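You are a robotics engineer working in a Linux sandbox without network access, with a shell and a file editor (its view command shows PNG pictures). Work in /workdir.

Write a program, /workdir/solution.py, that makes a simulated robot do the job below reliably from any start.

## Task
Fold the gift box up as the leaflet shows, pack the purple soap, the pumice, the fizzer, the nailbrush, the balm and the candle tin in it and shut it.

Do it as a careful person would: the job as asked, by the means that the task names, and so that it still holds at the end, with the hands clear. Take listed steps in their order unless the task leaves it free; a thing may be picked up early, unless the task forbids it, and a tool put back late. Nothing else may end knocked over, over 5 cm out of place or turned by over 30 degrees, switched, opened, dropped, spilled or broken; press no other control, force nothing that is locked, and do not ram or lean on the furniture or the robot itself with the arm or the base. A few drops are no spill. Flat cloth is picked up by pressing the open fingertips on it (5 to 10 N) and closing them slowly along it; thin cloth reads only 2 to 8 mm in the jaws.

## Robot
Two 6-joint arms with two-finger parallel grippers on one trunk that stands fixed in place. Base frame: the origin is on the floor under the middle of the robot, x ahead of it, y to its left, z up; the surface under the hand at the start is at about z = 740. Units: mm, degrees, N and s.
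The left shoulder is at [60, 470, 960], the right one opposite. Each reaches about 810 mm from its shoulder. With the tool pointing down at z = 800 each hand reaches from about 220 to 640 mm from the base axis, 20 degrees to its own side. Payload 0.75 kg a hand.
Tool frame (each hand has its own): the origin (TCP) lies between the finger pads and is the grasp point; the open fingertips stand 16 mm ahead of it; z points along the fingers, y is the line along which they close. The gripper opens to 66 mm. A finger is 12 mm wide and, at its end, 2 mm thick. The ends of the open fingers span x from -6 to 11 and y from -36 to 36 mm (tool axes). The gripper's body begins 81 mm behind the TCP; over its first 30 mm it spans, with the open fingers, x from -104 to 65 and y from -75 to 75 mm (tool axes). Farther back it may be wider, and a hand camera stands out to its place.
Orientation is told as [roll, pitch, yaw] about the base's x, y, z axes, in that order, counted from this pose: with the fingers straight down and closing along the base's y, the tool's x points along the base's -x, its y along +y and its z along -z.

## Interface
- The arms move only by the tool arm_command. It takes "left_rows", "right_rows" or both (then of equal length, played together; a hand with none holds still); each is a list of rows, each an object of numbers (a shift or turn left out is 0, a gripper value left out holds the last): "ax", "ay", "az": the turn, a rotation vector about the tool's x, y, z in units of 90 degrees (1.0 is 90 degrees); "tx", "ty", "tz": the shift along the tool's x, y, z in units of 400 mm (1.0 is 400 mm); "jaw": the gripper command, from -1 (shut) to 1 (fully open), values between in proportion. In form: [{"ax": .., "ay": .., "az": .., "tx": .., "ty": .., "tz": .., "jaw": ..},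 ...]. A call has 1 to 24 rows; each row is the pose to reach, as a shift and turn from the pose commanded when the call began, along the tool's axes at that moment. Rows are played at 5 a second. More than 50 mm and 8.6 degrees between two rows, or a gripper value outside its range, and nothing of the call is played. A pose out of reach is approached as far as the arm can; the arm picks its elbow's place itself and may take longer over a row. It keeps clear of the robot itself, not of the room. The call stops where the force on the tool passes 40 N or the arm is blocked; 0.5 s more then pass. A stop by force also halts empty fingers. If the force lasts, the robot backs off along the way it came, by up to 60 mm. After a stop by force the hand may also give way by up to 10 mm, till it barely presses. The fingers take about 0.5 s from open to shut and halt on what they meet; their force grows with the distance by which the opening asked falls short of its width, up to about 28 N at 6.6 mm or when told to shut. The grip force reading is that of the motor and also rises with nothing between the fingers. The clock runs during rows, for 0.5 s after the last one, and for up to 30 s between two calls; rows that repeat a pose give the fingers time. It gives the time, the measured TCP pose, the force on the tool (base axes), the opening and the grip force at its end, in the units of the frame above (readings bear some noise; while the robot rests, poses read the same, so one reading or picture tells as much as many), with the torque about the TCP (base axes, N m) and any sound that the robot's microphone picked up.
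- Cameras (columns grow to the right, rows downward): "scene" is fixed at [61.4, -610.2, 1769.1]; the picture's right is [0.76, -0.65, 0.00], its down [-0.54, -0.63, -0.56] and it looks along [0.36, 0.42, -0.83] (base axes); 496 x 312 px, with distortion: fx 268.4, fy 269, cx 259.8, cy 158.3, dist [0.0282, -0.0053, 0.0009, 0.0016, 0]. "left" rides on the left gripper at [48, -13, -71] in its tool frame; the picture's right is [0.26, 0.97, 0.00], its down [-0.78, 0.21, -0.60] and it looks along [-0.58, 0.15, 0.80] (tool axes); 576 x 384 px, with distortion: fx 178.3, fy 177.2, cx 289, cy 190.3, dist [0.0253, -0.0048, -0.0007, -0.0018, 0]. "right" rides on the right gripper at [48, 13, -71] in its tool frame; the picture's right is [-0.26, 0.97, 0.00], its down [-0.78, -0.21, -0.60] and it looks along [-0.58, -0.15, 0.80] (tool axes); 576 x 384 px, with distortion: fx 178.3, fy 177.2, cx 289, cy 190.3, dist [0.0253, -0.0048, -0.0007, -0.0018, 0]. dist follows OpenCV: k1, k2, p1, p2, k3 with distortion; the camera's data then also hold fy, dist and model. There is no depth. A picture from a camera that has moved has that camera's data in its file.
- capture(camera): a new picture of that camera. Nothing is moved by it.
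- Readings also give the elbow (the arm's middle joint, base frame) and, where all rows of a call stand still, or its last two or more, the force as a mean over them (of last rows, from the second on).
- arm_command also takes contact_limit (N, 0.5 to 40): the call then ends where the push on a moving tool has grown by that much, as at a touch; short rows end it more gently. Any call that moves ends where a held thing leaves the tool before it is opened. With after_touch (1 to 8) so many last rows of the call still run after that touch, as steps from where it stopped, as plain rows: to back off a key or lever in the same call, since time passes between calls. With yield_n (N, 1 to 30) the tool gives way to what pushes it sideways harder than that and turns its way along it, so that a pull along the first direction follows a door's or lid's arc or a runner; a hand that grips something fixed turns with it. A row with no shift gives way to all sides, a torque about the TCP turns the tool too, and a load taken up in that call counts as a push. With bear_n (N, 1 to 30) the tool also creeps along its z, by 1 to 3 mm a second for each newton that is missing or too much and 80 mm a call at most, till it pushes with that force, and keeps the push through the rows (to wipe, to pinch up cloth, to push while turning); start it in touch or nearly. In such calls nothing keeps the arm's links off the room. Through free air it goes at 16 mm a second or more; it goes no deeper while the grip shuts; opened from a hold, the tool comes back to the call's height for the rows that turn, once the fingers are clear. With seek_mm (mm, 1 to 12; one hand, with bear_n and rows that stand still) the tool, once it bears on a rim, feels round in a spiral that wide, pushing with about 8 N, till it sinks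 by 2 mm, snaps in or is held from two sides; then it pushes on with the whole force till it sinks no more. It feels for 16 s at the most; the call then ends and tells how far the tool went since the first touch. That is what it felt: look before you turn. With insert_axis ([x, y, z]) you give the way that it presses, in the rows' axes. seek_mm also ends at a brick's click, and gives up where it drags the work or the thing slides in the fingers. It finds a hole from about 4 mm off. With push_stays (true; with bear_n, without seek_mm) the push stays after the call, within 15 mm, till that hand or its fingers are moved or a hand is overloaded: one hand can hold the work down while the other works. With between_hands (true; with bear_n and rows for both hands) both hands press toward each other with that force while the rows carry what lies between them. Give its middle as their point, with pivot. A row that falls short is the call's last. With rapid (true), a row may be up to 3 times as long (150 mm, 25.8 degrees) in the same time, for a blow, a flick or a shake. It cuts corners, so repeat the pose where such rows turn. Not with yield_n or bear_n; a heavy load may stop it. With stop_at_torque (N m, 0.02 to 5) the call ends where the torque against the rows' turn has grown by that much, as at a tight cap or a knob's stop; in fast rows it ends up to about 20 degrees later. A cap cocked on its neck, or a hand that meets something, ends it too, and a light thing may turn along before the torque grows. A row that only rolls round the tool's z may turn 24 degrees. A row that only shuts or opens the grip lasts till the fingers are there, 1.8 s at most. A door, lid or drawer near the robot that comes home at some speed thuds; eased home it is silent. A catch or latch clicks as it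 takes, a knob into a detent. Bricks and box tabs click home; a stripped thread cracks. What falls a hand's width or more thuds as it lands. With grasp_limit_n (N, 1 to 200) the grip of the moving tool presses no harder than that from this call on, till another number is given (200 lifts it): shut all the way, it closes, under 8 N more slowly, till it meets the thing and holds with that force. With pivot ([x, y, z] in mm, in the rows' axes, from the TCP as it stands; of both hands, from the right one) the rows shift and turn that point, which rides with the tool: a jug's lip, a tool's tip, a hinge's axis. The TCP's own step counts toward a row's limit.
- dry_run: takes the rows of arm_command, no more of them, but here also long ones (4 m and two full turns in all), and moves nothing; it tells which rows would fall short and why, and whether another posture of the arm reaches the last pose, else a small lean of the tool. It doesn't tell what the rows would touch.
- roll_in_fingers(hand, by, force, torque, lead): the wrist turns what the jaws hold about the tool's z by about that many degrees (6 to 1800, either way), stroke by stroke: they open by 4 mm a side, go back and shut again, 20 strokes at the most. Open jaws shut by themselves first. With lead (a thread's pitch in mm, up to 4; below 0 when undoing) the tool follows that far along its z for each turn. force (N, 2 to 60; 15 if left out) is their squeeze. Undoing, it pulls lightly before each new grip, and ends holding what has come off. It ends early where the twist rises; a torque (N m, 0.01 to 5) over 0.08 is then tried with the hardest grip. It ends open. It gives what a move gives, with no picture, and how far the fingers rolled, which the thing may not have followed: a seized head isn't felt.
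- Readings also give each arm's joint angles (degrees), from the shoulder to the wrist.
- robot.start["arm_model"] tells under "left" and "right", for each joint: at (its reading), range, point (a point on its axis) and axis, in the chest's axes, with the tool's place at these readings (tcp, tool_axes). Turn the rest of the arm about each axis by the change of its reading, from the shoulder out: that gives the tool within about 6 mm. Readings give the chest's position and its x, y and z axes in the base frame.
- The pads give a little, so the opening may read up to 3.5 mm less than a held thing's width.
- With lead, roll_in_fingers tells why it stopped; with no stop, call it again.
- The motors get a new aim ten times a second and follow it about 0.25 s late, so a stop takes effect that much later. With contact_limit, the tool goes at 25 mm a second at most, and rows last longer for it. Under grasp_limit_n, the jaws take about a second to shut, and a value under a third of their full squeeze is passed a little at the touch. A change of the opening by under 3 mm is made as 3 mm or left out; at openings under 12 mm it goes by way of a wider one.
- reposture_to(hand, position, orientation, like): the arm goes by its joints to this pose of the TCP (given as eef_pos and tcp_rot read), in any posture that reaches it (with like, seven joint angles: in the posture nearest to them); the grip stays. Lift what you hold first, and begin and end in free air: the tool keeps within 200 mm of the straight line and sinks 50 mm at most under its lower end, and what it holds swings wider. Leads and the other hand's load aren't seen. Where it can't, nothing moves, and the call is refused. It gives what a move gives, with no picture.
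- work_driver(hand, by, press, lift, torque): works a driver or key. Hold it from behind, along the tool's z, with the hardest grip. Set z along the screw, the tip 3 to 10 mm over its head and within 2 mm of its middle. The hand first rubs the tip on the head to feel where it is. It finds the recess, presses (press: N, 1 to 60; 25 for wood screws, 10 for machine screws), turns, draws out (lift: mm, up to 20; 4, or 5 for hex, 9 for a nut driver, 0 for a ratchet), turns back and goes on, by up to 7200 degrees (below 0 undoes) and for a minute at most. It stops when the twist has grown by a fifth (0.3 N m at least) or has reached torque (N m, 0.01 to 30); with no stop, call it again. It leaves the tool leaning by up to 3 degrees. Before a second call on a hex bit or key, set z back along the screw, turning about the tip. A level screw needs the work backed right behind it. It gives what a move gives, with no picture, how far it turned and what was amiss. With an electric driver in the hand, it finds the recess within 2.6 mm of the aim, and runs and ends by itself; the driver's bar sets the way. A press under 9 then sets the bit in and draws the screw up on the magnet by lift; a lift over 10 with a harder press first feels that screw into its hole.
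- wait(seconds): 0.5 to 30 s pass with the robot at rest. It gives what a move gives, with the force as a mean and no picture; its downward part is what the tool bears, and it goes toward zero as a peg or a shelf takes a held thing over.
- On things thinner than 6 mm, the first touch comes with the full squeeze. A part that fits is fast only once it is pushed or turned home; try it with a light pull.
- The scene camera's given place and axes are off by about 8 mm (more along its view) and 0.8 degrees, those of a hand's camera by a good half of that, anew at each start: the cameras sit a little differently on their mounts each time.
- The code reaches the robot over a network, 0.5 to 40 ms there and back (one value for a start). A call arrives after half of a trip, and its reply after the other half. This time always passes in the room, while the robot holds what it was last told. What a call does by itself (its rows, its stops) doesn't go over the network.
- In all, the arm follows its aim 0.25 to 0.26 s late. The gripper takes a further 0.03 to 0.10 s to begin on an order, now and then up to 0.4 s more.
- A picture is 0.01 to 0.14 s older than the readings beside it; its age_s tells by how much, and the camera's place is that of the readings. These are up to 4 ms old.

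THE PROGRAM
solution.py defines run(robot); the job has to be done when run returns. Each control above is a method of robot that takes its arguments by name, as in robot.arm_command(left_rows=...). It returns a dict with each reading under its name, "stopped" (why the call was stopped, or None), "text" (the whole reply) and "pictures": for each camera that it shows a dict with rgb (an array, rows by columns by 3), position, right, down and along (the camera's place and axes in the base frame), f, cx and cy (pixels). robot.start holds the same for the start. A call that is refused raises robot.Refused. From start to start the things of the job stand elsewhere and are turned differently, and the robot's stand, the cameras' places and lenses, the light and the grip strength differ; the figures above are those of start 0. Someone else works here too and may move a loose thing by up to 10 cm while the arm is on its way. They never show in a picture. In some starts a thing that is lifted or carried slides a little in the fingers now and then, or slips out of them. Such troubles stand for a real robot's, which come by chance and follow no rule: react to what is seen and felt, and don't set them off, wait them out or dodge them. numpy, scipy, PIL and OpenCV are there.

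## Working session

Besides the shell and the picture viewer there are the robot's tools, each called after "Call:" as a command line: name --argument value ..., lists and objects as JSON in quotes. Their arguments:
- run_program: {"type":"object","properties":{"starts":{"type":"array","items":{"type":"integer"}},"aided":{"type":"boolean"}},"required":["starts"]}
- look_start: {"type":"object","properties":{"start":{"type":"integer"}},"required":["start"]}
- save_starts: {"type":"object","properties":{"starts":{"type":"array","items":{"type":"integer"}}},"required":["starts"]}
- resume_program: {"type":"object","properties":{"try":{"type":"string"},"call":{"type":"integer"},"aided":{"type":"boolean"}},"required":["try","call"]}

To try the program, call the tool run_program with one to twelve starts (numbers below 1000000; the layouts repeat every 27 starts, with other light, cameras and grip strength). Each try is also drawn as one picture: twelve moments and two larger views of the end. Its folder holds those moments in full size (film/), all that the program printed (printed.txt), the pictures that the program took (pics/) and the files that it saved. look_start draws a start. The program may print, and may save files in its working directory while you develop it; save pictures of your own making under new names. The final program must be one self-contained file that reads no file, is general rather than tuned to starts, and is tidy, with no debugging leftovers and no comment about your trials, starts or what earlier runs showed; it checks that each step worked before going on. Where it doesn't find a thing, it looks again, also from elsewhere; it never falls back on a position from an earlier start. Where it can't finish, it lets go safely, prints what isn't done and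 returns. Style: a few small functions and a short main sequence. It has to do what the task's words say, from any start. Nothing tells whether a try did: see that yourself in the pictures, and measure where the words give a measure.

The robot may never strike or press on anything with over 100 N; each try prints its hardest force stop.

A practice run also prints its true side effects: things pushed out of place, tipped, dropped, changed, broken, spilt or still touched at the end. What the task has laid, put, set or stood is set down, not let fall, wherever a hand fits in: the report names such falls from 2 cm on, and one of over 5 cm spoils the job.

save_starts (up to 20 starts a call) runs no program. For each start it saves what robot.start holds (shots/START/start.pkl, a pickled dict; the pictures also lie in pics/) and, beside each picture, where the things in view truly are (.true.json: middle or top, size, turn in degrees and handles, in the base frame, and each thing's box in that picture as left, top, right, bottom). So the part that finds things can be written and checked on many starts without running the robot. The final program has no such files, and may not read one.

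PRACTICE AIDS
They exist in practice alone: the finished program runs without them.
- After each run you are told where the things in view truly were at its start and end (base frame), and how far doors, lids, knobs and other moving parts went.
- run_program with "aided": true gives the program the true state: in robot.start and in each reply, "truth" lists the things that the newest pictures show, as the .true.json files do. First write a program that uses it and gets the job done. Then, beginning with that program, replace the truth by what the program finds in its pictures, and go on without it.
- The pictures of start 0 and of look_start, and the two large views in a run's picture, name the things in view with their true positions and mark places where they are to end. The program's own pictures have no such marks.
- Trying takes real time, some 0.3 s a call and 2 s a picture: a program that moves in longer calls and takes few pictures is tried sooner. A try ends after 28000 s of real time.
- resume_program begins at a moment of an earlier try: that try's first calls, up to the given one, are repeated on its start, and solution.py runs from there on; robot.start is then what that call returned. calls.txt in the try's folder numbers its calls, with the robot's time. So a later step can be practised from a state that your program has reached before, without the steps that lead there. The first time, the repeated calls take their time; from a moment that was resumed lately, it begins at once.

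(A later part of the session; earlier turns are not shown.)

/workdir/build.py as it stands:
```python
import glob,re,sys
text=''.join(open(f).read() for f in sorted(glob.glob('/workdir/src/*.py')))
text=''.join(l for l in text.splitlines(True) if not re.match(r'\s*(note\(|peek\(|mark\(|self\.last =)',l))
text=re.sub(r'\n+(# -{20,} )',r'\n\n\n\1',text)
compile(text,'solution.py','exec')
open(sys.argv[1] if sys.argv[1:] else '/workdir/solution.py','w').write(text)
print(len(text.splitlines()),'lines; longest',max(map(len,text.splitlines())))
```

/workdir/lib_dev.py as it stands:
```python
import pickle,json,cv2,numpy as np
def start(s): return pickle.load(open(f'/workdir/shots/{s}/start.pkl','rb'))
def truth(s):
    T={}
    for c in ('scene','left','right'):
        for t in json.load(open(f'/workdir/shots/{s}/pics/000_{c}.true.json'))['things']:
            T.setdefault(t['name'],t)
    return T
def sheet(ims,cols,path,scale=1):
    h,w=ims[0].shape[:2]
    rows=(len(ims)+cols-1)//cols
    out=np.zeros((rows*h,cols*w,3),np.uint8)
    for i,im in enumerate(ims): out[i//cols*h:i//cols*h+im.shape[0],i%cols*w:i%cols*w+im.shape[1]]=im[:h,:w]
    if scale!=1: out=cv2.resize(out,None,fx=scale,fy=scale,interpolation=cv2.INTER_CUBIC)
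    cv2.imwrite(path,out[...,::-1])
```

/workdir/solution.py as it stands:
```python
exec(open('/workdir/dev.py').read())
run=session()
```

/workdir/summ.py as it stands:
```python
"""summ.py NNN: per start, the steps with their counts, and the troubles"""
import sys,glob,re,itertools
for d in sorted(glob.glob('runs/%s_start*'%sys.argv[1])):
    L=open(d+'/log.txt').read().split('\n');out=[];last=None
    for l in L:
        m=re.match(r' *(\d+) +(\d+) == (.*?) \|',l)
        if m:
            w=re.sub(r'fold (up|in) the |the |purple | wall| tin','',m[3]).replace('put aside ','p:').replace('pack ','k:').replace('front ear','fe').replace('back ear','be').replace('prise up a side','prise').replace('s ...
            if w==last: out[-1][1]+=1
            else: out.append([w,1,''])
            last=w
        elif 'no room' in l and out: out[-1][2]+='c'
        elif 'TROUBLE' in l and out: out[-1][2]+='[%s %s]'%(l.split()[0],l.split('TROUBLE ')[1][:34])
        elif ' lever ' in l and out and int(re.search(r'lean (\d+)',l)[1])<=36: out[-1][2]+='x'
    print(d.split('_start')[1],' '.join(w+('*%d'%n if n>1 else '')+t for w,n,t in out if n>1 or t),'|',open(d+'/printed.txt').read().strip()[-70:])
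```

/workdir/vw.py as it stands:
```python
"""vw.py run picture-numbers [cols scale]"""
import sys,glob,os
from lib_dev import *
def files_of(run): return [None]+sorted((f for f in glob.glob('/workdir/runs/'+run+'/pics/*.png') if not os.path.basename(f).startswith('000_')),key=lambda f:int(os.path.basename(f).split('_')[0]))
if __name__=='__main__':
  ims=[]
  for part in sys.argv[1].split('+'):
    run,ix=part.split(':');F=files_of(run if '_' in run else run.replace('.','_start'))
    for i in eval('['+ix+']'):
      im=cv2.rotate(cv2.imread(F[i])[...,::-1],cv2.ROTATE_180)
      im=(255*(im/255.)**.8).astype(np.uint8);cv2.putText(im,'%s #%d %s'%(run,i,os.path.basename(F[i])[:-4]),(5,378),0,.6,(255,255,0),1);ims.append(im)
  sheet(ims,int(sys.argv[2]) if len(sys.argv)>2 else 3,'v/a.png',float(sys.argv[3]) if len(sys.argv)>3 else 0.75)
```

Call:
run_program --starts '[406,408,410,412,414,416,418,420,422,424,425,426]' --aided true

```text
start 406: the program ran to its end; ended at 1453 s after 847 calls; force stops 0; side effects: none; picture: runs/092_start406/film.png
truly, at the start (base frame, mm): gift box middle [373.0, -4.0, 741.0], turned 37.0 degrees; gift box inside top [372.0, -3.0, 743.0], turned 37.0 degrees; pumice middle [632.0, 357.0, 750.0], turned 140.0 degrees; fizzer middle [334.0, -420.0, 749.0], turned -132.0 degrees; nailbrush middle [441.0, -279.0, 751.0], turned 27.0 degrees; balm middle [538.0, 241.0, 749.0], turned 61.0 degrees; candle tin middle [639.0, -426.0, 749.0], turned -173.0 degrees; gift box left front ear middle [353.0, -165.0, 741.0], turned to -0.0 degrees (shut 90.0, open 0.0); gift box back wall middle [303.0, 90.0, 741.0], turned to -0.0 degrees (shut 90.0, open 0.0); gift box inner wall middle [477.0, -144.0, 741.0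], turned to -0.0 degrees (shut 90.0, open 0.0); gift box right back ear middle [393.0, 157.0, 741.0], turned to 0.0 degrees (shut 90.0, open 0.0); gift box wall top middle [460.0, -121.0, 741.0], turned to -0.0 degrees (shut 90.0, open 0.0); gift box front wall middle [443.0, -98.0, 741.0], turned to -0.0 degrees (shut 90.0, open 0.0); gift box lid middle [236.0, 180.0, 741.0], turned to -0.0 degrees (shut 90.0, open 0.0); gift box right lid wing middle [316.0, 244.0, 741.0], turned to 0.0 degrees (shut 90.0, open 0.0); gift box right side middle [463.0, 63.0, 741.0], turned to -0.0 degrees (shut 90.0, open 0.0)
truly, at the end (base frame, mm): gift box inside top [417.0, 2.0, 743.0], turned -9.0 degrees; gift box wall top middle [403.0, -87.0, 793.0], turned to 87.6 degrees (shut 90.0, open 0.0); gift box front wall middle [402.0, -91.0, 767.0], turned to 89.4 degrees (shut 90.0, open 0.0); gift box inner wall middle [403.0, -84.0, 768.0], turned to 91.6 degrees (shut 90.0, open 0.0)
truly, parts that move: gift box left front ear turns from 90 (shut) to 0 (open) degrees: -0 at the start, -46.2 to 153.1 on the way, 89.6 at the end; gift box back wall turns from 90 (shut) to 0 (open) degrees: -0 at the start, -1.8 to 87.6 on the way, 87.6 at the end; gift box inner wall turns from 90 (shut) to 0 (open) degrees: -0 at the start, -0.1 to 131.3 on the way, 91.6 at the end; gift box right back ear turns from 90 (shut) to 0 (open) degrees: 0 at the start, -32.7 to 153.3 on the way, 89.4 at the end; gift box wall top turns from 90 (shut) to 0 (open) degrees: -0 at the start, -0.2 to 89.8 on the way, 87.6 at the end; gift box front wall turns from 90 (shut) to 0 (open) degrees: -0 at the start, -0.2 to 90.6 on the way, 89.4 at the end; gift box lid turns from 90 (shut) to 0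 (open) degrees: -0 at the start, -2.2 to 94.1 on the way, 94.1 at the end; gift box right lid wing turns from 90 (shut) to 0 (open) degrees: 0 at the start, 0 to 159.3 on the way, 91.2 at the end
DONE t=1453 cpu=74

start 408: the program ran to its end; ended at 1464 s after 846 calls; force stops 0; side effects: none; picture: runs/092_start408/film.png
truly, at the start (base frame, mm): gift box middle [406.0, -24.0, 741.0], turned 26.0 degrees; purple soap middle [375.0, 402.0, 750.0], turned 12.0 degrees; gift box inside top [405.0, -22.0, 743.0], turned 26.0 degrees; pumice middle [665.0, 451.0, 750.0], turned 70.0 degrees; fizzer middle [601.0, -268.0, 749.0], turned 37.0 degrees; nailbrush middle [692.0, -348.0, 751.0], turned 19.0 degrees; balm middle [535.0, 282.0, 749.0], turned 16.0 degrees; candle tin middle [532.0, -454.0, 749.0], turned 9.0 degrees; gift box back wall middle [354.0, 81.0, 741.0], turned to -0.0 degrees (shut 90.0, open 0.0); gift box lid middle [305.0, 182.0, 741.0], turned to -0.0 degrees (shut 90.0, open 0.0); gift box left back ear middle [254.0, 32.0, 741.0], turned to 0.0 degrees (shut 90.0, open 0.0); gift box right back ear middle [455.0, 130.0, 741.0], turned to 0.0 degrees (shut 90.0, open 0.0); gift box left lid wing middle [212.0, 140.0, 741.0], turned to 0.0 degrees (shut 90.0, open 0.0); gift box right lid wing middle [395.0, 230.0, 741.0], turned to 0.0 degrees (shut 90.0, open 0.0); gift box lid flap middle [258.0, 278.0, 741.0], turned to 0.0 degrees (shut 90.0, open 0.0); gift box left side middle [305.0, -73.0, 741.0], turned to 0.0 degrees (shut 90.0, open 0.0)
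truly, at the end (base frame, mm): gift box middle [418.0, -10.0, 741.0], turned -9.0 degrees; gift box inside top [419.0, -9.0, 743.0], turned -9.0 degrees; gift box left back ear middle [375.0, 86.0, 767.0], turned to 89.5 degrees (shut 90.0, open 0.0); gift box back wall middle [433.0, 81.0, 767.0], turned to 87.7 degrees (shut 90.0, open 0.0); gift box lid middle [420.0, -3.0, 789.0], turned to 94.4 degrees (shut 90.0, open 0.0); gift box left lid wing middle [339.0, 7.0, 769.0], turned to 92.1 degrees (shut 90.0, open 0.0); gift box left side middle [333.0, 4.0, 767.0], turned to 89.6 degrees (shut 90.0, open 0.0); gift box wall top middle [404.0, -98.0, 793.0], turned to 79.1 degrees (shut 90.0, open 0.0)
truly, parts that move: gift box back wall turns from 90 (shut) to 0 (open) degrees: -0 at the start, -0.8 to 87.7 on the way, 87.7 at the end; gift box lid turns from 90 (shut) to 0 (open) degrees: -0 at the start, -0.8 to 94.4 on the way, 94.4 at the end; gift box left back ear turns from 90 (shut) to 0 (open) degrees: 0 at the start, -44.9 to 152.8 on the way, 89.5 at the end; gift box right back ear turns from 90 (shut) to 0 (open) degrees: 0 at the start, -31.7 to 153.8 on the way, 89.5 at the end; gift box left lid wing turns from 90 (shut) to 0 (open) degrees: 0 at the start, 0 to 160 on the way, 92.1 at the end; gift box right lid wing turns from 90 (shut) to 0 (open) degrees: 0 at the start, 0 to 159.8 on the way, 89.3 at the end; gift box lid flap turns from 90 (shut) to 0 (open) degrees: 0 at the start, 0 to 140.4 on the way, 85.4 at the end; gift box left side turns from 90 (shut) to 0 (open) degrees: 0 at the start, 0 to 153.4 on the way, 89.6 at the end
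DONE t=1464 cpu=66

start 410: the program ran to its end; ended at 1496 s after 853 calls; force stops 0; side effects: none; picture: runs/092_start410/film.png
truly, at the start (base frame, mm): gift box middle [377.0, -16.0, 741.0], turned 29.0 degrees; purple soap middle [510.0, 285.0, 750.0], turned 171.0 degrees; gift box inside top [376.0, -14.0, 743.0], turned 29.0 degrees; pumice middle [414.0, 361.0, 750.0], turned 137.0 degrees; fizzer middle [418.0, -518.0, 749.0], turned -70.0 degrees; nailbrush middle [401.0, -311.0, 751.0], turned 23.0 degrees; balm middle [616.0, 198.0, 749.0], turned 84.0 degrees; candle tin middle [506.0, -274.0, 749.0], turned 169.0 degrees; gift box back wall middle [321.0, 87.0, 741.0], turned to -0.0 degrees (shut 90.0, open 0.0); gift box left front ear middle [335.0, -173.0, 741.0], turned to -0.0 degrees (shut 90.0, open 0.0); gift box lid middle [267.0, 185.0, 741.0], turned to -0.0 degrees (shut 90.0, open 0.0); gift box right back ear middle [419.0, 141.0, 741.0], turned to 0.0 degrees (shut 90.0, open 0.0); gift box wall top middle [447.0, -144.0, 741.0], turned to -0.0 degrees (shut 90.0, open 0.0); gift box inner wall middle [461.0, -169.0, 741.0], turned to -0.0 degrees (shut 90.0, open 0.0); gift box right lid wing middle [354.0, 237.0, 741.0], turned to 0.0 degrees (shut 90.0, open 0.0); gift box front wall middle [433.0, -118.0, 741.0], turned to -0.0 degrees (shut 90.0, open 0.0)
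truly, at the end (base frame, mm): gift box middle [411.0, -3.0, 741.0], turned -10.0 degrees; gift box wall top middle [395.0, -90.0, 793.0], turned to 85.4 degrees (shut 90.0, open 0.0); gift box front wall middle [394.0, -94.0, 767.0], turned to 89.5 degrees (shut 90.0, open 0.0); gift box inner wall middle [396.0, -87.0, 768.0], turned to 93.8 degrees (shut 90.0, open 0.0); gift box back wall middle [428.0, 88.0, 767.0], turned to 87.6 degrees (shut 90.0, open 0.0)
truly, parts that move: gift box back wall turns from 90 (shut) to 0 (open) degrees: -0 at the start, -0.5 to 87.6 on the way, 87.6 at the end; gift box left front ear turns from 90 (shut) to 0 (open) degrees: -0 at the start, -45.9 to 153.6 on the way, 89.6 at the end; gift box lid turns from 90 (shut) to 0 (open) degrees: -0 at the start, -1.7 to 94 on the way, 94 at the end; gift box right back ear turns from 90 (shut) to 0 (open) degrees: 0 at the start, -31.7 to 153.7 on the way, 89.1 at the end; gift box wall top turns from 90 (shut) to 0 (open) degrees: -0 at the start, -0.1 to 87.4 on the way, 85.4 at the end; gift box inner wall turns from 90 (shut) to 0 (open) degrees: -0 at the start, -0.1 to 131.5 on the way, 93.8 at the end; gift box right lid wing turns from 90 (shut) to 0 (open) degrees: 0 at the start, 0 to 159.7 on the way, 94.4 at the end; gift box front wall turns from 90 (shut) to 0 (open) degrees: -0 at the start, -0.2 to 90.6 on the way, 89.5 at the end
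DONE t=1496 cpu=69

start 412: the program ran to its end; ended at 1279 s after 754 calls; force stops 0; side effects: candle tin was let fall 4 cm into its place; picture: runs/092_start412/film.png
truly, at the start (base frame, mm): gift box middle [428.0, -164.0, 741.0], turned 18.0 degrees; purple soap middle [298.0, 465.0, 750.0], turned -95.0 degrees; gift box inside top [427.0, -163.0, 743.0], turned 18.0 degrees; pumice middle [579.0, 394.0, 750.0], turned 138.0 degrees; fizzer middle [444.0, -496.0, 749.0], turned 43.0 degrees; nailbrush middle [625.0, -357.0, 751.0], turned -171.0 degrees; balm middle [571.0, 205.0, 749.0], turned -53.0 degrees; candle tin middle [296.0, -430.0, 749.0], turned 162.0 degrees; gift box lid middle [355.0, 53.0, 741.0], turned to 0.0 degrees (shut 90.0, open 0.0); gift box lid flap middle [321.0, 155.0, 741.0], turned to 0.0 degrees (shut 90.0, open 0.0); gift box right lid wing middle [451.0, 89.0, 741.0], turned to 0.0 degrees (shut 90.0, open 0.0); gift box left lid wing middle [257.0, 24.0, 741.0], turned to 0.0 degrees (shut 90.0, open 0.0); gift box back wall middle [391.0, -53.0, 741.0], turned to -0.0 degrees (shut 90.0, open 0.0); gift box right back ear middle [497.0, -18.0, 741.0], turned to 0.0 degrees (shut 90.0, open 0.0); gift box left back ear middle [285.0, -89.0, 741.0], turned to 0.0 degrees (shut 90.0, open 0.0); gift box left side middle [322.0, -200.0, 741.0], turned to 0.0 degrees (shut 90.0, open 0.0)
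truly, at the end (base frame, mm): gift box middle [421.0, 2.0, 741.0], turned -10.0 degrees; purple soap middle [418.0, 46.0, 753.0], turned -100.0 degrees; gift box inside top [421.0, 4.0, 743.0], turned -10.0 degrees; pumice middle [475.0, 39.0, 753.0], turned 82.0 degrees; fizzer middle [444.0, -496.0, 749.0], turned 43.0 degrees; nailbrush middle [417.0, -31.0, 754.0], turned -99.0 degrees; balm middle [375.0, 53.0, 752.0], turned -122.0 degrees; candle tin middle [313.0, -430.0, 749.0], turned 162.0 degrees; gift box lid flap middle [467.0, 275.0, 877.0], turned to 78.3 degrees (shut 90.0, open 0.0); gift box left lid wing middle [374.0, 215.0, 832.0], turned to 91.4 degrees (shut 90.0, open 0.0); gift box lid middle [456.0, 209.0, 813.0], turned to -1.0 degrees (shut 90.0, open 0.0); gift box right lid wing middle [535.0, 188.0, 832.0], turned to 91.4 degrees (shut 90.0, open 0.0); gift box left back ear middle [378.0, 102.0, 767.0], turned to 83.8 degrees (shut 90.0, open 0.0); gift box wall top middle [406.0, -85.0, 793.0], turned to 87.5 degrees (shut 90.0, open 0.0); gift box back wall middle [440.0, 114.0, 755.0], turned to 31.8 degrees (shut 90.0, open 0.0); gift box front wall middle [405.0, -88.0, 767.0], turned to 89.4 degrees (shut 90.0, open 0.0)
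truly, parts that move: gift box lid turns from 90 (shut) to 0 (open) degrees: 0 at the start, -1.7 to 10.4 on the way, -1 at the end; gift box lid flap turns from 90 (shut) to 0 (open) degrees: 0 at the start, 0 to 140.2 on the way, 78.3 at the end; gift box right lid wing turns from 90 (shut) to 0 (open) degrees: 0 at the start, 0 to 157.5 on the way, 91.4 at the end; gift box left lid wing turns from 90 (shut) to 0 (open) degrees: 0 at the start, 0 to 157.8 on the way, 91.4 at the end; gift box back wall turns from 90 (shut) to 0 (open) degrees: -0 at the start, -0.3 to 34.3 on the way, 31.8 at the end; gift box right back ear turns from 90 (shut) to 0 (open) degrees: 0 at the start, -31.3 to 153.6 on the way, 89.1 at the end; gift box left back ear turns from 90 (shut) to 0 (open) degrees: 0 at the start, -48 to 153.2 on the way, 83.8 at the end; gift box left side turns from 90 (shut) to 0 (open) degrees: 0 at the start, 0 to 154.2 on the way, 89.1 at the end
FAILED at pack candle tin : Trouble('the candle tin is not to be seen') t=1279 cpu=46

start 414: the program ran to its end; ended at 1504 s after 846 calls; force stops 0; side effects: none; picture: runs/092_start414/film.png
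truly, at the start (base frame, mm): gift box middle [394.0, 148.0, 741.0], turned 150.0 degrees; purple soap middle [615.0, 486.0, 750.0], turned -102.0 degrees; gift box inside top [393.0, 146.0, 743.0], turned 150.0 degrees; pumice middle [519.0, 473.0, 750.0], turned -13.0 degrees; fizzer middle [464.0, -285.0, 749.0], turned 152.0 degrees; nailbrush middle [241.0, -308.0, 751.0], turned -153.0 degrees; balm middle [713.0, 289.0, 749.0], turned -41.0 degrees; candle tin middle [337.0, -308.0, 749.0], turned -41.0 degrees; gift box lid middle [281.0, -52.0, 741.0], turned to 0.0 degrees (shut 90.0, open 0.0); gift box lid flap middle [228.0, -145.0, 741.0], turned to 0.0 degrees (shut 90.0, open 0.0); gift box left lid wing middle [368.0, -105.0, 741.0], turned to 0.0 degrees (shut 90.0, open 0.0); gift box right lid wing middle [190.0, -4.0, 741.0], turned to 0.0 degrees (shut 90.0, open 0.0); gift box back wall middle [336.0, 46.0, 741.0], turned to -0.0 degrees (shut 90.0, open 0.0); gift box right front ear middle [354.0, 305.0, 741.0], turned to -0.0 degrees (shut 90.0, open 0.0); gift box right side middle [296.0, 203.0, 741.0], turned to 0.0 degrees (shut 90.0, open 0.0); gift box left back ear middle [433.0, -9.0, 741.0], turned to 0.0 degrees (shut 90.0, open 0.0)
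truly, at the end (base frame, mm): gift box inside top [399.0, -5.0, 743.0], turned -170.0 degrees; gift box wall top middle [384.0, 84.0, 792.0], turned to 91.0 degrees (shut 90.0, open 0.0); gift box back wall middle [415.0, -94.0, 767.0], turned to 87.9 degrees (shut 90.0, open 0.0); gift box front wall middle [383.0, 87.0, 767.0], turned to 89.4 degrees (shut 90.0, open 0.0); gift box inner wall middle [384.0, 80.0, 767.0], turned to 88.2 degrees (shut 90.0, open 0.0)
truly, parts that move: gift box lid turns from 90 (shut) to 0 (open) degrees: 0 at the start, -2.3 to 94.2 on the way, 94.2 at the end; gift box lid flap turns from 90 (shut) to 0 (open) degrees: 0 at the start, 0 to 140.7 on the way, 85.6 at the end; gift box left lid wing turns from 90 (shut) to 0 (open) degrees: 0 at the start, 0 to 158.8 on the way, 89 at the end; gift box right lid wing turns from 90 (shut) to 0 (open) degrees: 0 at the start, 0 to 158.3 on the way, 91.6 at the end; gift box back wall turns from 90 (shut) to 0 (open) degrees: -0 at the start, -0.7 to 87.9 on the way, 87.9 at the end; gift box right front ear turns from 90 (shut) to 0 (open) degrees: -0 at the start, -45.8 to 154.2 on the way, 89.6 at the end; gift box right side turns from 90 (shut) to 0 (open) degrees: 0 at the start, 0 to 153.7 on the way, 89.6 at the end; gift box left back ear turns from 90 (shut) to 0 (open) degrees: 0 at the start, -32.5 to 154 on the way, 89.5 at the end
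DONE t=1504 cpu=67

start 416: the program ran to its end; ended at 1356 s after 779 calls; force stops 0; side effects: none; picture: runs/092_start416/film.png
truly, at the start (base frame, mm): gift box middle [379.0, -15.0, 741.0], turned 14.0 degrees; purple soap middle [478.0, 469.0, 750.0], turned -74.0 degrees; gift box inside top [378.0, -13.0, 743.0], turned 14.0 degrees; pumice middle [694.0, 397.0, 750.0], turned 35.0 degrees; fizzer middle [616.0, -425.0, 749.0], turned 12.0 degrees; nailbrush middle [495.0, -306.0, 751.0], turned 41.0 degrees; balm middle [311.0, 454.0, 749.0], turned 6.0 degrees; candle tin middle [368.0, -520.0, 749.0], turned 79.0 degrees; gift box left front ear middle [299.0, -156.0, 741.0], turned to -0.0 degrees (shut 90.0, open 0.0); gift box back wall middle [350.0, 99.0, 741.0], turned to -0.0 degrees (shut 90.0, open 0.0); gift box lid middle [322.0, 207.0, 741.0], turned to 0.0 degrees (shut 90.0, open 0.0); gift box front wall middle [408.0, -128.0, 741.0], turned to -0.0 degrees (shut 90.0, open 0.0); gift box wall top middle [415.0, -156.0, 741.0], turned to -0.0 degrees (shut 90.0, open 0.0); gift box inner wall middle [422.0, -184.0, 741.0], turned to 0.0 degrees (shut 90.0, open 0.0); gift box left side middle [270.0, -42.0, 741.0], turned to 0.0 degrees (shut 90.0, open 0.0); gift box left back ear middle [241.0, 71.0, 741.0], turned to 0.0 degrees (shut 90.0, open 0.0)
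truly, at the end (base frame, mm): gift box inside top [408.0, -2.0, 743.0], turned -10.0 degrees; gift box wall top middle [391.0, -91.0, 793.0], turned to 89.7 degrees (shut 90.0, open 0.0); gift box front wall middle [391.0, -94.0, 767.0], turned to 89.4 degrees (shut 90.0, open 0.0); gift box inner wall middle [392.0, -87.0, 767.0], turned to 89.5 degrees (shut 90.0, open 0.0)
truly, parts that move: gift box left front ear turns from 90 (shut) to 0 (open) degrees: -0 at the start, -41.5 to 154 on the way, 89.6 at the end; gift box back wall turns from 90 (shut) to 0 (open) degrees: -0 at the start, -1.1 to 87.7 on the way, 87.7 at the end; gift box lid turns from 90 (shut) to 0 (open) degrees: 0 at the start, -1.8 to 94.5 on the way, 94.5 at the end; gift box front wall turns from 90 (shut) to 0 (open) degrees: -0 at the start, -0.3 to 90.6 on the way, 89.4 at the end; gift box wall top turns from 90 (shut) to 0 (open) degrees: -0 at the start, -0 to 91.9 on the way, 89.7 at the end; gift box inner wall turns from 90 (shut) to 0 (open) degrees: 0 at the start, 0 to 131.6 on the way, 89.5 at the end; gift box left side turns from 90 (shut) to 0 (open) degrees: 0 at the start, 0 to 152.5 on the way, 89.6 at the end; gift box left back ear turns from 90 (shut) to 0 (open) degrees: 0 at the start, -41.9 to 152.1 on the way, 89.5 at the end
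DONE t=1356 cpu=53

start 418: the program ran to its end; ended at 1512 s after 866 calls; force stops 0; side effects: none; picture: runs/092_start418/film.png
truly, at the start (base frame, mm): gift box middle [441.0, 19.0, 741.0], turned 15.0 degrees; purple soap middle [706.0, 400.0, 750.0], turned -115.0 degrees; gift box inside top [440.0, 21.0, 743.0], turned 15.0 degrees; pumice middle [445.0, 433.0, 750.0], turned -151.0 degrees; fizzer middle [413.0, -413.0, 749.0], turned -7.0 degrees; nailbrush middle [642.0, -280.0, 751.0], turned -46.0 degrees; balm middle [546.0, 353.0, 749.0], turned 1.0 degrees; candle tin middle [546.0, -275.0, 749.0], turned 4.0 degrees; gift box back wall middle [410.0, 132.0, 741.0], turned to -0.0 degrees (shut 90.0, open 0.0); gift box lid middle [381.0, 240.0, 741.0], turned to 0.0 degrees (shut 90.0, open 0.0); gift box left back ear middle [302.0, 102.0, 741.0], turned to 0.0 degrees (shut 90.0, open 0.0); gift box left lid wing middle [281.0, 217.0, 741.0], turned to 0.0 degrees (shut 90.0, open 0.0); gift box right lid wing middle [478.0, 270.0, 741.0], turned to 0.0 degrees (shut 90.0, open 0.0); gift box right back ear middle [518.0, 161.0, 741.0], turned to 0.0 degrees (shut 90.0, open 0.0); gift box lid flap middle [353.0, 344.0, 741.0], turned to 0.0 degrees (shut 90.0, open 0.0); gift box left side middle [333.0, -10.0, 741.0], turned to 0.0 degrees (shut 90.0, open 0.0)
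truly, at the end (base frame, mm): gift box inside top [408.0, 7.0, 743.0], turned -10.0 degrees; gift box wall top middle [393.0, -82.0, 793.0], turned to 86.8 degrees (shut 90.0, open 0.0); gift box front wall middle [393.0, -85.0, 767.0], turned to 89.4 degrees (shut 90.0, open 0.0); gift box lid flap middle [395.0, -74.0, 770.0], turned to 86.8 degrees (shut 90.0, open 0.0)
truly, parts that move: gift box back wall turns from 90 (shut) to 0 (open) degrees: -0 at the start, -1 to 87.5 on the way, 87.5 at the end; gift box lid turns from 90 (shut) to 0 (open) degrees: 0 at the start, -2.6 to 93.6 on the way, 92.9 at the end; gift box left back ear turns from 90 (shut) to 0 (open) degrees: 0 at the start, -44.9 to 152.7 on the way, 89.4 at the end; gift box left lid wing turns from 90 (shut) to 0 (open) degrees: 0 at the start, 0 to 159.6 on the way, 91.4 at the end; gift box right lid wing turns from 90 (shut) to 0 (open) degrees: 0 at the start, 0 to 161.3 on the way, 88 at the end; gift box right back ear turns from 90 (shut) to 0 (open) degrees: 0 at the start, -32 to 153.1 on the way, 88.7 at the end; gift box lid flap turns from 90 (shut) to 0 (open) degrees: 0 at the start, 0 to 141 on the way, 86.8 at the end; gift box left side turns from 90 (shut) to 0 (open) degrees: 0 at the start, 0 to 153.4 on the way, 89.1 at the end
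DONE t=1512 cpu=67

start 420: the program ran to its end; ended at 1357 s after 788 calls; force stops 0; side effects: none; picture: runs/092_start420/film.png
truly, at the start (base frame, mm): gift box middle [419.0, -102.0, 741.0], turned 26.0 degrees; purple soap middle [576.0, 345.0, 750.0], turned 173.0 degrees; gift box inside top [419.0, -100.0, 743.0], turned 26.0 degrees; pumice middle [317.0, 396.0, 750.0], turned 165.0 degrees; fizzer middle [277.0, -380.0, 749.0], turned 94.0 degrees; nailbrush middle [384.0, -386.0, 751.0], turned -103.0 degrees; balm middle [660.0, 416.0, 749.0], turned 143.0 degrees; candle tin middle [520.0, -384.0, 749.0], turned -81.0 degrees; gift box lid middle [317.0, 103.0, 741.0], turned to 0.0 degrees (shut 90.0, open 0.0); gift box right lid wing middle [407.0, 152.0, 741.0], turned to 0.0 degrees (shut 90.0, open 0.0); gift box back wall middle [367.0, 3.0, 741.0], turned to -0.0 degrees (shut 90.0, open 0.0); gift box left lid wing middle [225.0, 61.0, 741.0], turned to 0.0 degrees (shut 90.0, open 0.0); gift box lid flap middle [270.0, 200.0, 741.0], turned to 0.0 degrees (shut 90.0, open 0.0); gift box right back ear middle [468.0, 53.0, 741.0], turned to 0.0 degrees (shut 90.0, open 0.0); gift box left back ear middle [267.0, -47.0, 741.0], turned to 0.0 degrees (shut 90.0, open 0.0); gift box left side middle [319.0, -152.0, 741.0], turned to 0.0 degrees (shut 90.0, open 0.0)
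truly, at the end (base frame, mm): gift box middle [411.0, 2.0, 741.0], turned -10.0 degrees; gift box wall top middle [396.0, -85.0, 793.0], turned to 87.1 degrees (shut 90.0, open 0.0); gift box back wall middle [427.0, 94.0, 767.0], turned to 87.6 degrees (shut 90.0, open 0.0); gift box front wall middle [395.0, -88.0, 767.0], turned to 89.4 degrees (shut 90.0, open 0.0); gift box inner wall middle [396.0, -81.0, 768.0], turned to 92.1 degrees (shut 90.0, open 0.0)
truly, parts that move: gift box lid turns from 90 (shut) to 0 (open) degrees: 0 at the start, -1.4 to 94 on the way, 94 at the end; gift box right lid wing turns from 90 (shut) to 0 (open) degrees: 0 at the start, 0 to 159.2 on the way, 92 at the end; gift box back wall turns from 90 (shut) to 0 (open) degrees: -0 at the start, -0.9 to 87.6 on the way, 87.6 at the end; gift box left lid wing turns from 90 (shut) to 0 (open) degrees: 0 at the start, 0 to 158.8 on the way, 91.1 at the end; gift box lid flap turns from 90 (shut) to 0 (open) degrees: 0 at the start, 0 to 140.1 on the way, 85.8 at the end; gift box right back ear turns from 90 (shut) to 0 (open) degrees: 0 at the start, -31.9 to 152.6 on the way, 88.4 at the end; gift box left back ear turns from 90 (shut) to 0 (open) degrees: 0 at the start, -41.1 to 151.9 on the way, 89.4 at the end; gift box left side turns from 90 (shut) to 0 (open) degrees: 0 at the start, 0 to 152.2 on the way, 89.2 at the end
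DONE t=1357 cpu=58

start 422: the program ran to its end; ended at 1349 s after 788 calls; force stops 0; side effects: gb brush was dropped, not set down; nailbrush was let fall 5 cm into its place; picture: runs/092_start422/film.png
truly, at the start (base frame, mm): gift box middle [491.0, 58.0, 741.0], turned 156.0 degrees; purple soap middle [338.0, 230.0, 750.0], turned -40.0 degrees; gift box inside top [490.0, 56.0, 743.0], turned 156.0 degrees; pumice middle [411.0, 473.0, 750.0], turned 34.0 degrees; fizzer middle [450.0, -383.0, 749.0], turned -104.0 degrees; nailbrush middle [687.0, -382.0, 751.0], turned -55.0 degrees; balm middle [408.0, 327.0, 749.0], turned 108.0 degrees; candle tin middle [556.0, -338.0, 749.0], turned 151.0 degrees; gift box right side middle [388.0, 104.0, 741.0], turned to 0.0 degrees (shut 90.0, open 0.0); gift box right back ear middle [340.0, -2.0, 741.0], turned to 0.0 degrees (shut 90.0, open 0.0); gift box right front ear middle [437.0, 211.0, 741.0], turned to -0.0 degrees (shut 90.0, open 0.0); gift box back wall middle [442.0, -49.0, 741.0], turned to -0.0 degrees (shut 90.0, open 0.0); gift box front wall middle [539.0, 165.0, 741.0], turned to -0.0 degrees (shut 90.0, open 0.0); gift box right lid wing middle [302.0, -112.0, 741.0], turned to 0.0 degrees (shut 90.0, open 0.0); gift box wall top middle [551.0, 191.0, 741.0], turned to -0.0 degrees (shut 90.0, open 0.0); gift box inner wall middle [563.0, 217.0, 741.0], turned to 0.0 degrees (shut 90.0, open 0.0)
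truly, at the end (base frame, mm): gift box middle [392.0, -7.0, 741.0], turned -169.0 degrees; purple soap middle [394.0, 30.0, 753.0], turned -79.0 degrees; gift box inside top [392.0, -9.0, 743.0], turned -169.0 degrees; pumice middle [341.0, 17.0, 753.0], turned 102.0 degrees; fizzer middle [333.0, -494.0, 749.0], turned -121.0 degrees; nailbrush middle [283.0, -159.0, 754.0], turned -53.0 degrees; balm middle [436.0, 38.0, 752.0], turned 34.0 degrees; candle tin middle [472.0, -516.0, 749.0], turned 131.0 degrees; gift box lid flap middle [442.0, -275.0, 882.0], turned to 78.4 degrees (shut 90.0, open 0.0); gift box right lid wing middle [349.0, -218.0, 835.0], turned to 91.5 degrees (shut 90.0, open 0.0); gift box lid middle [430.0, -211.0, 816.0], turned to -0.7 degrees (shut 90.0, open 0.0); gift box left lid wing middle [510.0, -188.0, 835.0], turned to 88.3 degrees (shut 90.0, open 0.0); gift box wall top middle [376.0, 80.0, 793.0], turned to 86.4 degrees (shut 90.0, open 0.0); gift box right back ear middle [351.0, -105.0, 768.0], turned to 89.2 degrees (shut 90.0, open 0.0); gift box back wall middle [413.0, -119.0, 756.0], turned to 33.2 degrees (shut 90.0, open 0.0); gift box front wall middle [375.0, 83.0, 767.0], turned to 89.4 degrees (shut 90.0, open 0.0)
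truly, parts that move: gift box right side turns from 90 (shut) to 0 (open) degrees: 0 at the start, 0 to 153.8 on the way, 89 at the end; gift box right back ear turns from 90 (shut) to 0 (open) degrees: 0 at the start, -46.4 to 153.6 on the way, 89.2 at the end; gift box right front ear turns from 90 (shut) to 0 (open) degrees: -0 at the start, -46 to 153.8 on the way, 89.6 at the end; gift box back wall turns from 90 (shut) to 0 (open) degrees: -0 at the start, -1 to 34.9 on the way, 33.2 at the end; gift box front wall turns from 90 (shut) to 0 (open) degrees: -0 at the start, -0.2 to 90.6 on the way, 89.4 at the end; gift box right lid wing turns from 90 (shut) to 0 (open) degrees: 0 at the start, 0 to 158.3 on the way, 91.5 at the end; gift box wall top turns from 90 (shut) to 0 (open) degrees: -0 at the start, -0.1 to 88.2 on the way, 86.4 at the end; gift box inner wall turns from 90 (shut) to 0 (open) degrees: 0 at the start, 0 to 128.9 on the way, 92.8 at the end
FAILED at pack nailbrush : Trouble('the nailbrush is not to be seen') t=1348 cpu=68

start 424: the program ran to its end; ended at 1514 s after 888 calls; force stops 0; side effects: none; picture: runs/092_start424/film.png
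truly, at the start (base frame, mm): gift box middle [409.0, -84.0, 741.0], turned 40.0 degrees; purple soap middle [590.0, 319.0, 750.0], turned -175.0 degrees; gift box inside top [408.0, -83.0, 743.0], turned 40.0 degrees; pumice middle [409.0, 332.0, 750.0], turned 27.0 degrees; fizzer middle [394.0, -422.0, 749.0], turned 0.0 degrees; nailbrush middle [323.0, -370.0, 751.0], turned -123.0 degrees; balm middle [506.0, 321.0, 749.0], turned 164.0 degrees; candle tin middle [525.0, -338.0, 749.0], turned -157.0 degrees; gift box left front ear middle [399.0, -246.0, 741.0], turned to -0.0 degrees (shut 90.0, open 0.0); gift box right lid wing middle [338.0, 160.0, 741.0], turned to 0.0 degrees (shut 90.0, open 0.0); gift box left side middle [323.0, -156.0, 741.0], turned to 0.0 degrees (shut 90.0, open 0.0); gift box lid middle [262.0, 92.0, 741.0], turned to 0.0 degrees (shut 90.0, open 0.0); gift box right back ear middle [420.0, 77.0, 741.0], turned to 0.0 degrees (shut 90.0, open 0.0); gift box back wall middle [334.0, 6.0, 741.0], turned to -0.0 degrees (shut 90.0, open 0.0); gift box front wall middle [485.0, -174.0, 741.0], turned to -0.0 degrees (shut 90.0, open 0.0); gift box wall top middle [503.0, -196.0, 741.0], turned to -0.0 degrees (shut 90.0, open 0.0)
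truly, at the end (base frame, mm): gift box wall top middle [398.0, -100.0, 793.0], turned to 88.2 degrees (shut 90.0, open 0.0); gift box front wall middle [397.0, -103.0, 767.0], turned to 89.4 degrees (shut 90.0, open 0.0); gift box inner wall middle [398.0, -96.0, 768.0], turned to 91.0 degrees (shut 90.0, open 0.0); gift box back wall middle [425.0, 79.0, 767.0], turned to 88.0 degrees (shut 90.0, open 0.0)
truly, parts that move: gift box left front ear turns from 90 (shut) to 0 (open) degrees: -0 at the start, -41.6 to 153.2 on the way, 89.6 at the end; gift box right lid wing turns from 90 (shut) to 0 (open) degrees: 0 at the start, 0 to 159.3 on the way, 92.1 at the end; gift box left side turns from 90 (shut) to 0 (open) degrees: 0 at the start, 0 to 152.4 on the way, 89.6 at the end; gift box lid turns from 90 (shut) to 0 (open) degrees: 0 at the start, -2.2 to 94.1 on the way, 94.1 at the end; gift box right back ear turns from 90 (shut) to 0 (open) degrees: 0 at the start, -34.5 to 153.4 on the way, 88.8 at the end; gift box back wall turns from 90 (shut) to 0 (open) degrees: -0 at the start, -0.9 to 88 on the way, 88 at the end; gift box front wall turns from 90 (shut) to 0 (open) degrees: -0 at the start, -0.2 to 90.6 on the way, 89.4 at the end; gift box wall top turns from 90 (shut) to 0 (open) degrees: -0 at the start, -0.1 to 90.2 on the way, 88.2 at the end
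DONE t=1514 cpu=73

start 425: the program ran to its end; ended at 1382 s after 806 calls; force stops 0; side effects: none; picture: runs/092_start425/film.png
truly, at the start (base frame, mm): gift box middle [364.0, -111.0, 741.0], turned 21.0 degrees; purple soap middle [547.0, 213.0, 750.0], turned -8.0 degrees; gift box inside top [363.0, -110.0, 743.0], turned 21.0 degrees; pumice middle [558.0, 330.0, 750.0], turned 152.0 degrees; fizzer middle [362.0, -457.0, 749.0], turned -176.0 degrees; nailbrush middle [565.0, -487.0, 751.0], turned -39.0 degrees; balm middle [543.0, 414.0, 749.0], turned 100.0 degrees; candle tin middle [576.0, -360.0, 749.0], turned 154.0 degrees; gift box right lid wing middle [375.0, 142.0, 741.0], turned to 0.0 degrees (shut 90.0, open 0.0); gift box lid middle [281.0, 102.0, 741.0], turned to -0.0 degrees (shut 90.0, open 0.0); gift box back wall middle [321.0, -2.0, 741.0], turned to -0.0 degrees (shut 90.0, open 0.0); gift box right back ear middle [426.0, 38.0, 741.0], turned to 0.0 degrees (shut 90.0, open 0.0); gift box lid flap middle [242.0, 203.0, 741.0], turned to 0.0 degrees (shut 90.0, open 0.0); gift box left lid wing middle [185.0, 69.0, 741.0], turned to 0.0 degrees (shut 90.0, open 0.0); gift box left front ear middle [302.0, -261.0, 741.0], turned to -0.0 degrees (shut 90.0, open 0.0); gift box left back ear middle [217.0, -43.0, 741.0], turned to 0.0 degrees (shut 90.0, open 0.0)
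truly, at the end (base frame, mm): gift box middle [414.0, 9.0, 741.0], turned -9.0 degrees; gift box inside top [415.0, 11.0, 743.0], turned -9.0 degrees; gift box left back ear middle [371.0, 106.0, 767.0], turned to 89.5 degrees (shut 90.0, open 0.0); gift box back wall middle [429.0, 100.0, 767.0], turned to 87.6 degrees (shut 90.0, open 0.0); gift box lid middle [415.0, 16.0, 790.0], turned to 94.2 degrees (shut 90.0, open 0.0); gift box left lid wing middle [334.0, 27.0, 770.0], turned to 90.2 degrees (shut 90.0, open 0.0); gift box left side middle [329.0, 23.0, 767.0], turned to 89.6 degrees (shut 90.0, open 0.0); gift box wall top middle [400.0, -78.0, 793.0], turned to 85.7 degrees (shut 90.0, open 0.0)
truly, parts that move: gift box right lid wing turns from 90 (shut) to 0 (open) degrees: 0 at the start, 0 to 160.7 on the way, 88.8 at the end; gift box lid turns from 90 (shut) to 0 (open) degrees: -0 at the start, -1.2 to 94.2 on the way, 94.2 at the end; gift box back wall turns from 90 (shut) to 0 (open) degrees: -0 at the start, -0.9 to 87.6 on the way, 87.6 at the end; gift box right back ear turns from 90 (shut) to 0 (open) degrees: 0 at the start, -29.9 to 153.8 on the way, 89.5 at the end; gift box lid flap turns from 90 (shut) to 0 (open) degrees: 0 at the start, 0 to 140.5 on the way, 85.6 at the end; gift box left lid wing turns from 90 (shut) to 0 (open) degrees: 0 at the start, 0 to 156.8 on the way, 90.2 at the end; gift box left front ear turns from 90 (shut) to 0 (open) degrees: -0 at the start, -40.3 to 153.3 on the way, 89.6 at the end; gift box left back ear turns from 90 (shut) to 0 (open) degrees: 0 at the start, -40.7 to 152.2 on the way, 89.5 at the end
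DONE t=1382 cpu=62

start 426: the program ran to its end; ended at 1448 s after 840 calls; force stops 1, the hardest at 40 N; side effects: none; picture: runs/092_start426/film.png
truly, at the start (base frame, mm): gift box middle [377.0, -8.0, 741.0], turned -22.0 degrees; purple soap middle [313.0, 397.0, 750.0], turned 128.0 degrees; gift box inside top [377.0, -7.0, 743.0], turned -22.0 degrees; pumice middle [436.0, 478.0, 750.0], turned -94.0 degrees; fizzer middle [411.0, -372.0, 749.0], turned -151.0 degrees; nailbrush middle [730.0, -330.0, 751.0], turned 152.0 degrees; balm middle [648.0, 357.0, 749.0], turned 151.0 degrees; candle tin middle [653.0, -510.0, 749.0], turned -152.0 degrees; gift box left lid wing middle [370.0, 246.0, 741.0], turned to 0.0 degrees (shut 90.0, open 0.0); gift box left back ear middle [317.0, 142.0, 741.0], turned to 0.0 degrees (shut 90.0, open 0.0); gift box lid middle [463.0, 204.0, 741.0], turned to 0.0 degrees (shut 90.0, open 0.0); gift box back wall middle [421.0, 100.0, 741.0], turned to -0.0 degrees (shut 90.0, open 0.0); gift box wall top middle [321.0, -144.0, 741.0], turned to -0.0 degrees (shut 90.0, open 0.0); gift box inner wall middle [311.0, -170.0, 741.0], turned to 0.0 degrees (shut 90.0, open 0.0); gift box front wall middle [332.0, -117.0, 741.0], turned to -0.0 degrees (shut 90.0, open 0.0); gift box lid flap middle [504.0, 303.0, 741.0], turned to 0.0 degrees (shut 90.0, open 0.0)
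truly, at the end (base frame, mm): gift box middle [414.0, 3.0, 741.0], turned -9.0 degrees; gift box back wall middle [429.0, 94.0, 767.0], turned to 87.7 degrees (shut 90.0, open 0.0); gift box wall top middle [400.0, -84.0, 793.0], turned to 86.7 degrees (shut 90.0, open 0.0); gift box front wall middle [400.0, -88.0, 767.0], turned to 89.4 degrees (shut 90.0, open 0.0); gift box inner wall middle [401.0, -81.0, 768.0], turned to 92.4 degrees (shut 90.0, open 0.0)
truly, parts that move: gift box left lid wing turns from 90 (shut) to 0 (open) degrees: 0 at the start, 0 to 158.1 on the way, 91.1 at the end; gift box left back ear turns from 90 (shut) to 0 (open) degrees: 0 at the start, -44.2 to 153.1 on the way, 89.5 at the end; gift box lid turns from 90 (shut) to 0 (open) degrees: 0 at the start, -1.1 to 94.1 on the way, 94.1 at the end; gift box back wall turns from 90 (shut) to 0 (open) degrees: -0 at the start, -0.9 to 87.7 on the way, 87.7 at the end; gift box wall top turns from 90 (shut) to 0 (open) degrees: -0 at the start, -0.1 to 89 on the way, 86.7 at the end; gift box inner wall turns from 90 (shut) to 0 (open) degrees: 0 at the start, -0.1 to 134 on the way, 92.4 at the end; gift box front wall turns from 90 (shut) to 0 (open) degrees: -0 at the start, -0.2 to 90.6 on the way, 89.4 at the end; gift box lid flap turns from 90 (shut) to 0 (open) degrees: 0 at the start, 0 to 141.2 on the way, 85.7 at the end
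DONE t=1448 cpu=53
```

```bash
cd /workdir && python3 build.py; python3 summ.py 092; echo; tail -42 runs/092_start412/log.txt | cut -c1-170 | grep -v "^  File\|^    \|^$"; echo; tail -42 runs/092_start422/log.txt | cut -c1-170 | grep -v "^  File\|^    \|^$"
```

```text
1889 lines; longest 147
406 p:candle*2[60 the candle tin is not held well] side+*2 side-*2 be+*2c roll front*2c flap*2 wing+x wing+*2 wing-*2[631 the box does not lie as it did] | DONE t=1453 cpu=74
408 prisex side+*2 side-*2 be+*2c fe-*2c roll front*2c flap*2 wing+x wing+*2 wing-*2 | DONE t=1464 cpu=66
410 p:pumice*2[132 the pumice is not held well] prisex side+*2 side-*2 be+*2c roll front*2c flap*2 wing+x wing+*3 wing-*2[619 the lid did not stay up] | DONE t=1496 cpu=69
412 prisex side+*3 side-*2 be+*2c roll front*2c flap*2 wing+x wing+*2 wing-*2[539 the lid did not stay up] k:pumice*2[594 a finger came down on the pumice] k:candle*2[699 the candle tin does not lie where ][717 the candle tin is not held well][749 the candle tin is not to be seen] | candle tin : Trouble('the candle tin is not to be seen') t=1279 cpu=46
414 side-x side+*2 side-*2 be-*2c roll front*2c flap*2 wing-x wing+*2 wing-*2 | DONE t=1504 cpu=67
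416 side+*2 side-*2 be+*2c roll front*2c flap*2 wing+x wing+*2 wing-*2[545 the lid did not stay up] | DONE t=1356 cpu=53
418 side+*3x side-*2 be+*2c roll front*2c flap*2 wing+x wing+*4 wing-*2 | DONE t=1512 cpu=67
420 p:balm[60 the balm is not held well] side+*3x side-*2 be+*2c roll front*2c flap*2 wing+x wing+*2 wing-*2[589 the box does not lie as it did] | DONE t=1357 cpu=58
422 p:balm[114 the balm is not held well] prise*2c side+*2 side-*2 be-*2c roll front*2c flap*2 wing-x wing+*2 wing-*3[616 the lid did not stay up] k:nailbrush[751 stopped in row 8 (right hand): the][783 the nailbrush is not to be seen] | k nailbrush : Trouble('the nailbrush is not to be seen') t=1348 cpu=68
424 str*2 side+*5[204 the side+ is not between the finge][226 the side+ is not between the finge][244 the side+ is not between the finge] side-*3c be+*2c roll front*2c flap*2 wing+x wing+*2 wing-*2 | DONE t=1514 cpu=73
425 prisex side+*2 side-*2 be+*2c roll front*2c flap*2 wing+x wing+*3 wing-*2 k:balm*3[654 the balm is not held well] | DONE t=1382 cpu=62
426 prisex side+*2 side-*2 be+*3c[298 stopped in row 6 (right hand): the] roll front*2c flap*2 wing+x wing+*2 wing-*2 k:soap*3[665 the purple soap is not held well][681 stopped in row 3 (left hand): the ] | DONE t=1448 cpu=53

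 669 1165 fit pack #127 l ok (114, 52) err(-14,2,0)
 669 1165 spot balm ok 0.63 (366,53,0) #127 true (375,53,-122) z752 tilt0
 671 1174 == pack nailbrush | box (407,4,-10) front=87 rim=89 inner=92 back=32 flap=79 s+=89 w+=91 be+=90 fe+=89 s-=90 w-=93 be-=87 fe-=89
 671 1174 score ((18,right))
 675 1180 spot nailbrush ok 0.80 (619,-494,-3) #128 true (630,-496,178) z751 tilt0
 681 1188 take nailbrush right (-90,0,0) level 0.1 w 29.0
 685 1197 fit pack #129 r ok (51, 8) err(-13,3,0)
 690 1202 set right -4 short 8.7 w 29.0
 694 1206 fit pack #130 r ok (70, 21) err(-13,3,0)
 694 1206 spot nailbrush ok 0.80 (405,-27,78) #130 true (417,-31,-99) z754 tilt0
 695 1208 == pack candle tin | box (408,5,-10) front=87 rim=90 inner=92 back=32 flap=79 s+=89 w+=91 be+=90 fe+=89 s-=90 w-=93 be-=87 fe-=89
 695 1208 score ((16,right))
 699 1214 spot candle tin BAD 0.38 (285,-428,0) #131 true (296,-430,162) z749 tilt0
 699 1214 TROUBLE the candle tin does not lie where it did
 703 1218 spot candle tin ok 0.88 (284,-429,0) #132 true (296,-430,162) z749 tilt0
 703 1218 == pack candle tin | box (408,5,-10) front=87 rim=90 inner=92 back=32 flap=79 s+=89 w+=91 be+=90 fe+=89 s-=90 w-=93 be-=87 fe-=89
 703 1218 score ((16,right))
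 706 1220 spot candle tin ok 0.79 (286,-428,0) #133 true (296,-430,162) z749 tilt0
 712 1228 take candle tin right (0,0,0) level 0.6 w 48.3
 714 1230 slip left
 714 1230 slip right
 717 1238 fit pack #134 r ok (78, 17) err(-12,3,0)
 717 1238 TROUBLE the candle tin is not held well
 749 1271 spot candle tin BAD 0.34 (303,-430,0) #147 true (313,-430,162) z749 tilt0
 749 1271 TROUBLE the candle tin is not to be seen
 753 1277 Traceback (most recent call last):
<run_path>.Trouble: the candle tin is not to be seen

 689 1210 == pack purple soap | box (398,-5,-170) front=88 rim=89 inner=92 back=33 flap=79 s+=89 w+=93 be+=90 fe+=90 s-=89 w-=89 be-=91 fe-=83
 689 1210 score ((18,left))
 693 1217 spot purple soap ok 0.81 (538,512,6) #143 true (534,511,6) z750 tilt0
 699 1224 take purple soap left (90,0,0) level -1.0 w 43.2
 703 1233 fit pack #144 l ok (61, 11) err(3,2,0) fe-=82~1.3/90
 708 1238 set left -4 short 7.9 w 43.2
 712 1242 fit pack #145 l ok (91, 19) err(3,2,-0) fe-=82~1.2/90
 712 1242 spot purple soap ok 0.80 (398,30,102) #145 true (395,30,-79) z753 tilt0
 713 1243 == pack balm | box (395,-5,-169) front=88 rim=89 inner=92 back=33 flap=78 s+=89 w+=93 be+=90 fe+=90 s-=89 w-=88 be-=91 fe-=82
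 713 1243 score ((18,left))
 717 1249 spot balm ok 0.92 (339,383,0) #146 true (335,381,114) z749 tilt0
 723 1256 take balm left (180,0,0) level 0.4 w 38.4
 727 1266 fit pack #147 l ok (92, 28) err(3,3,-0) rim=91~6.3/86 fe-=82~1.2/90
 732 1271 set left -4 short 5.0 w 38.4
 736 1275 fit pack #148 l ok (86, 40) err(3,3,-0) rim=92~6.3/86 fe-=82~1.2/90
 736 1275 spot balm ok 0.70 (435,40,0) #148 true (436,38,34) z752 tilt0
 737 1280 == pack nailbrush | box (395,-4,-169) front=88 rim=92 inner=92 back=33 flap=78 s+=90 w+=92 be+=90 fe+=90 s-=89 w-=88 be-=91 fe-=82
 737 1280 score ((21,right))
 741 1288 spot nailbrush ok 0.77 (621,-490,114) #149 true (618,-492,-66) z751 tilt0
 747 1296 take nailbrush right (90,0,0) level -0.2 w 29.2
 748 1298 slip left
 748 1298 slip right
 751 1306 TROUBLE stopped in row 8 (right hand): the held thing left the tool; the commanded pose is now the measured one
 783 1340 spot nailbrush BAD 0.47 (282,-160,123) #162 true (283,-159,-53) z754 tilt110
 783 1340 TROUBLE the nailbrush is not to be seen
 787 1347 Traceback (most recent call last):
<run_path>.Trouble: the nailbrush is not to be seen
```

```bash
cd /workdir && python3 vw.py 092.412:131,132,133,135,137,139,141,143,145 3 0.75; cp v/a.png v/b.png; python3 vw.py 092.422:150,152,154,156,158,160,162,161,159 3 0.75
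```

```text
(no output)
```

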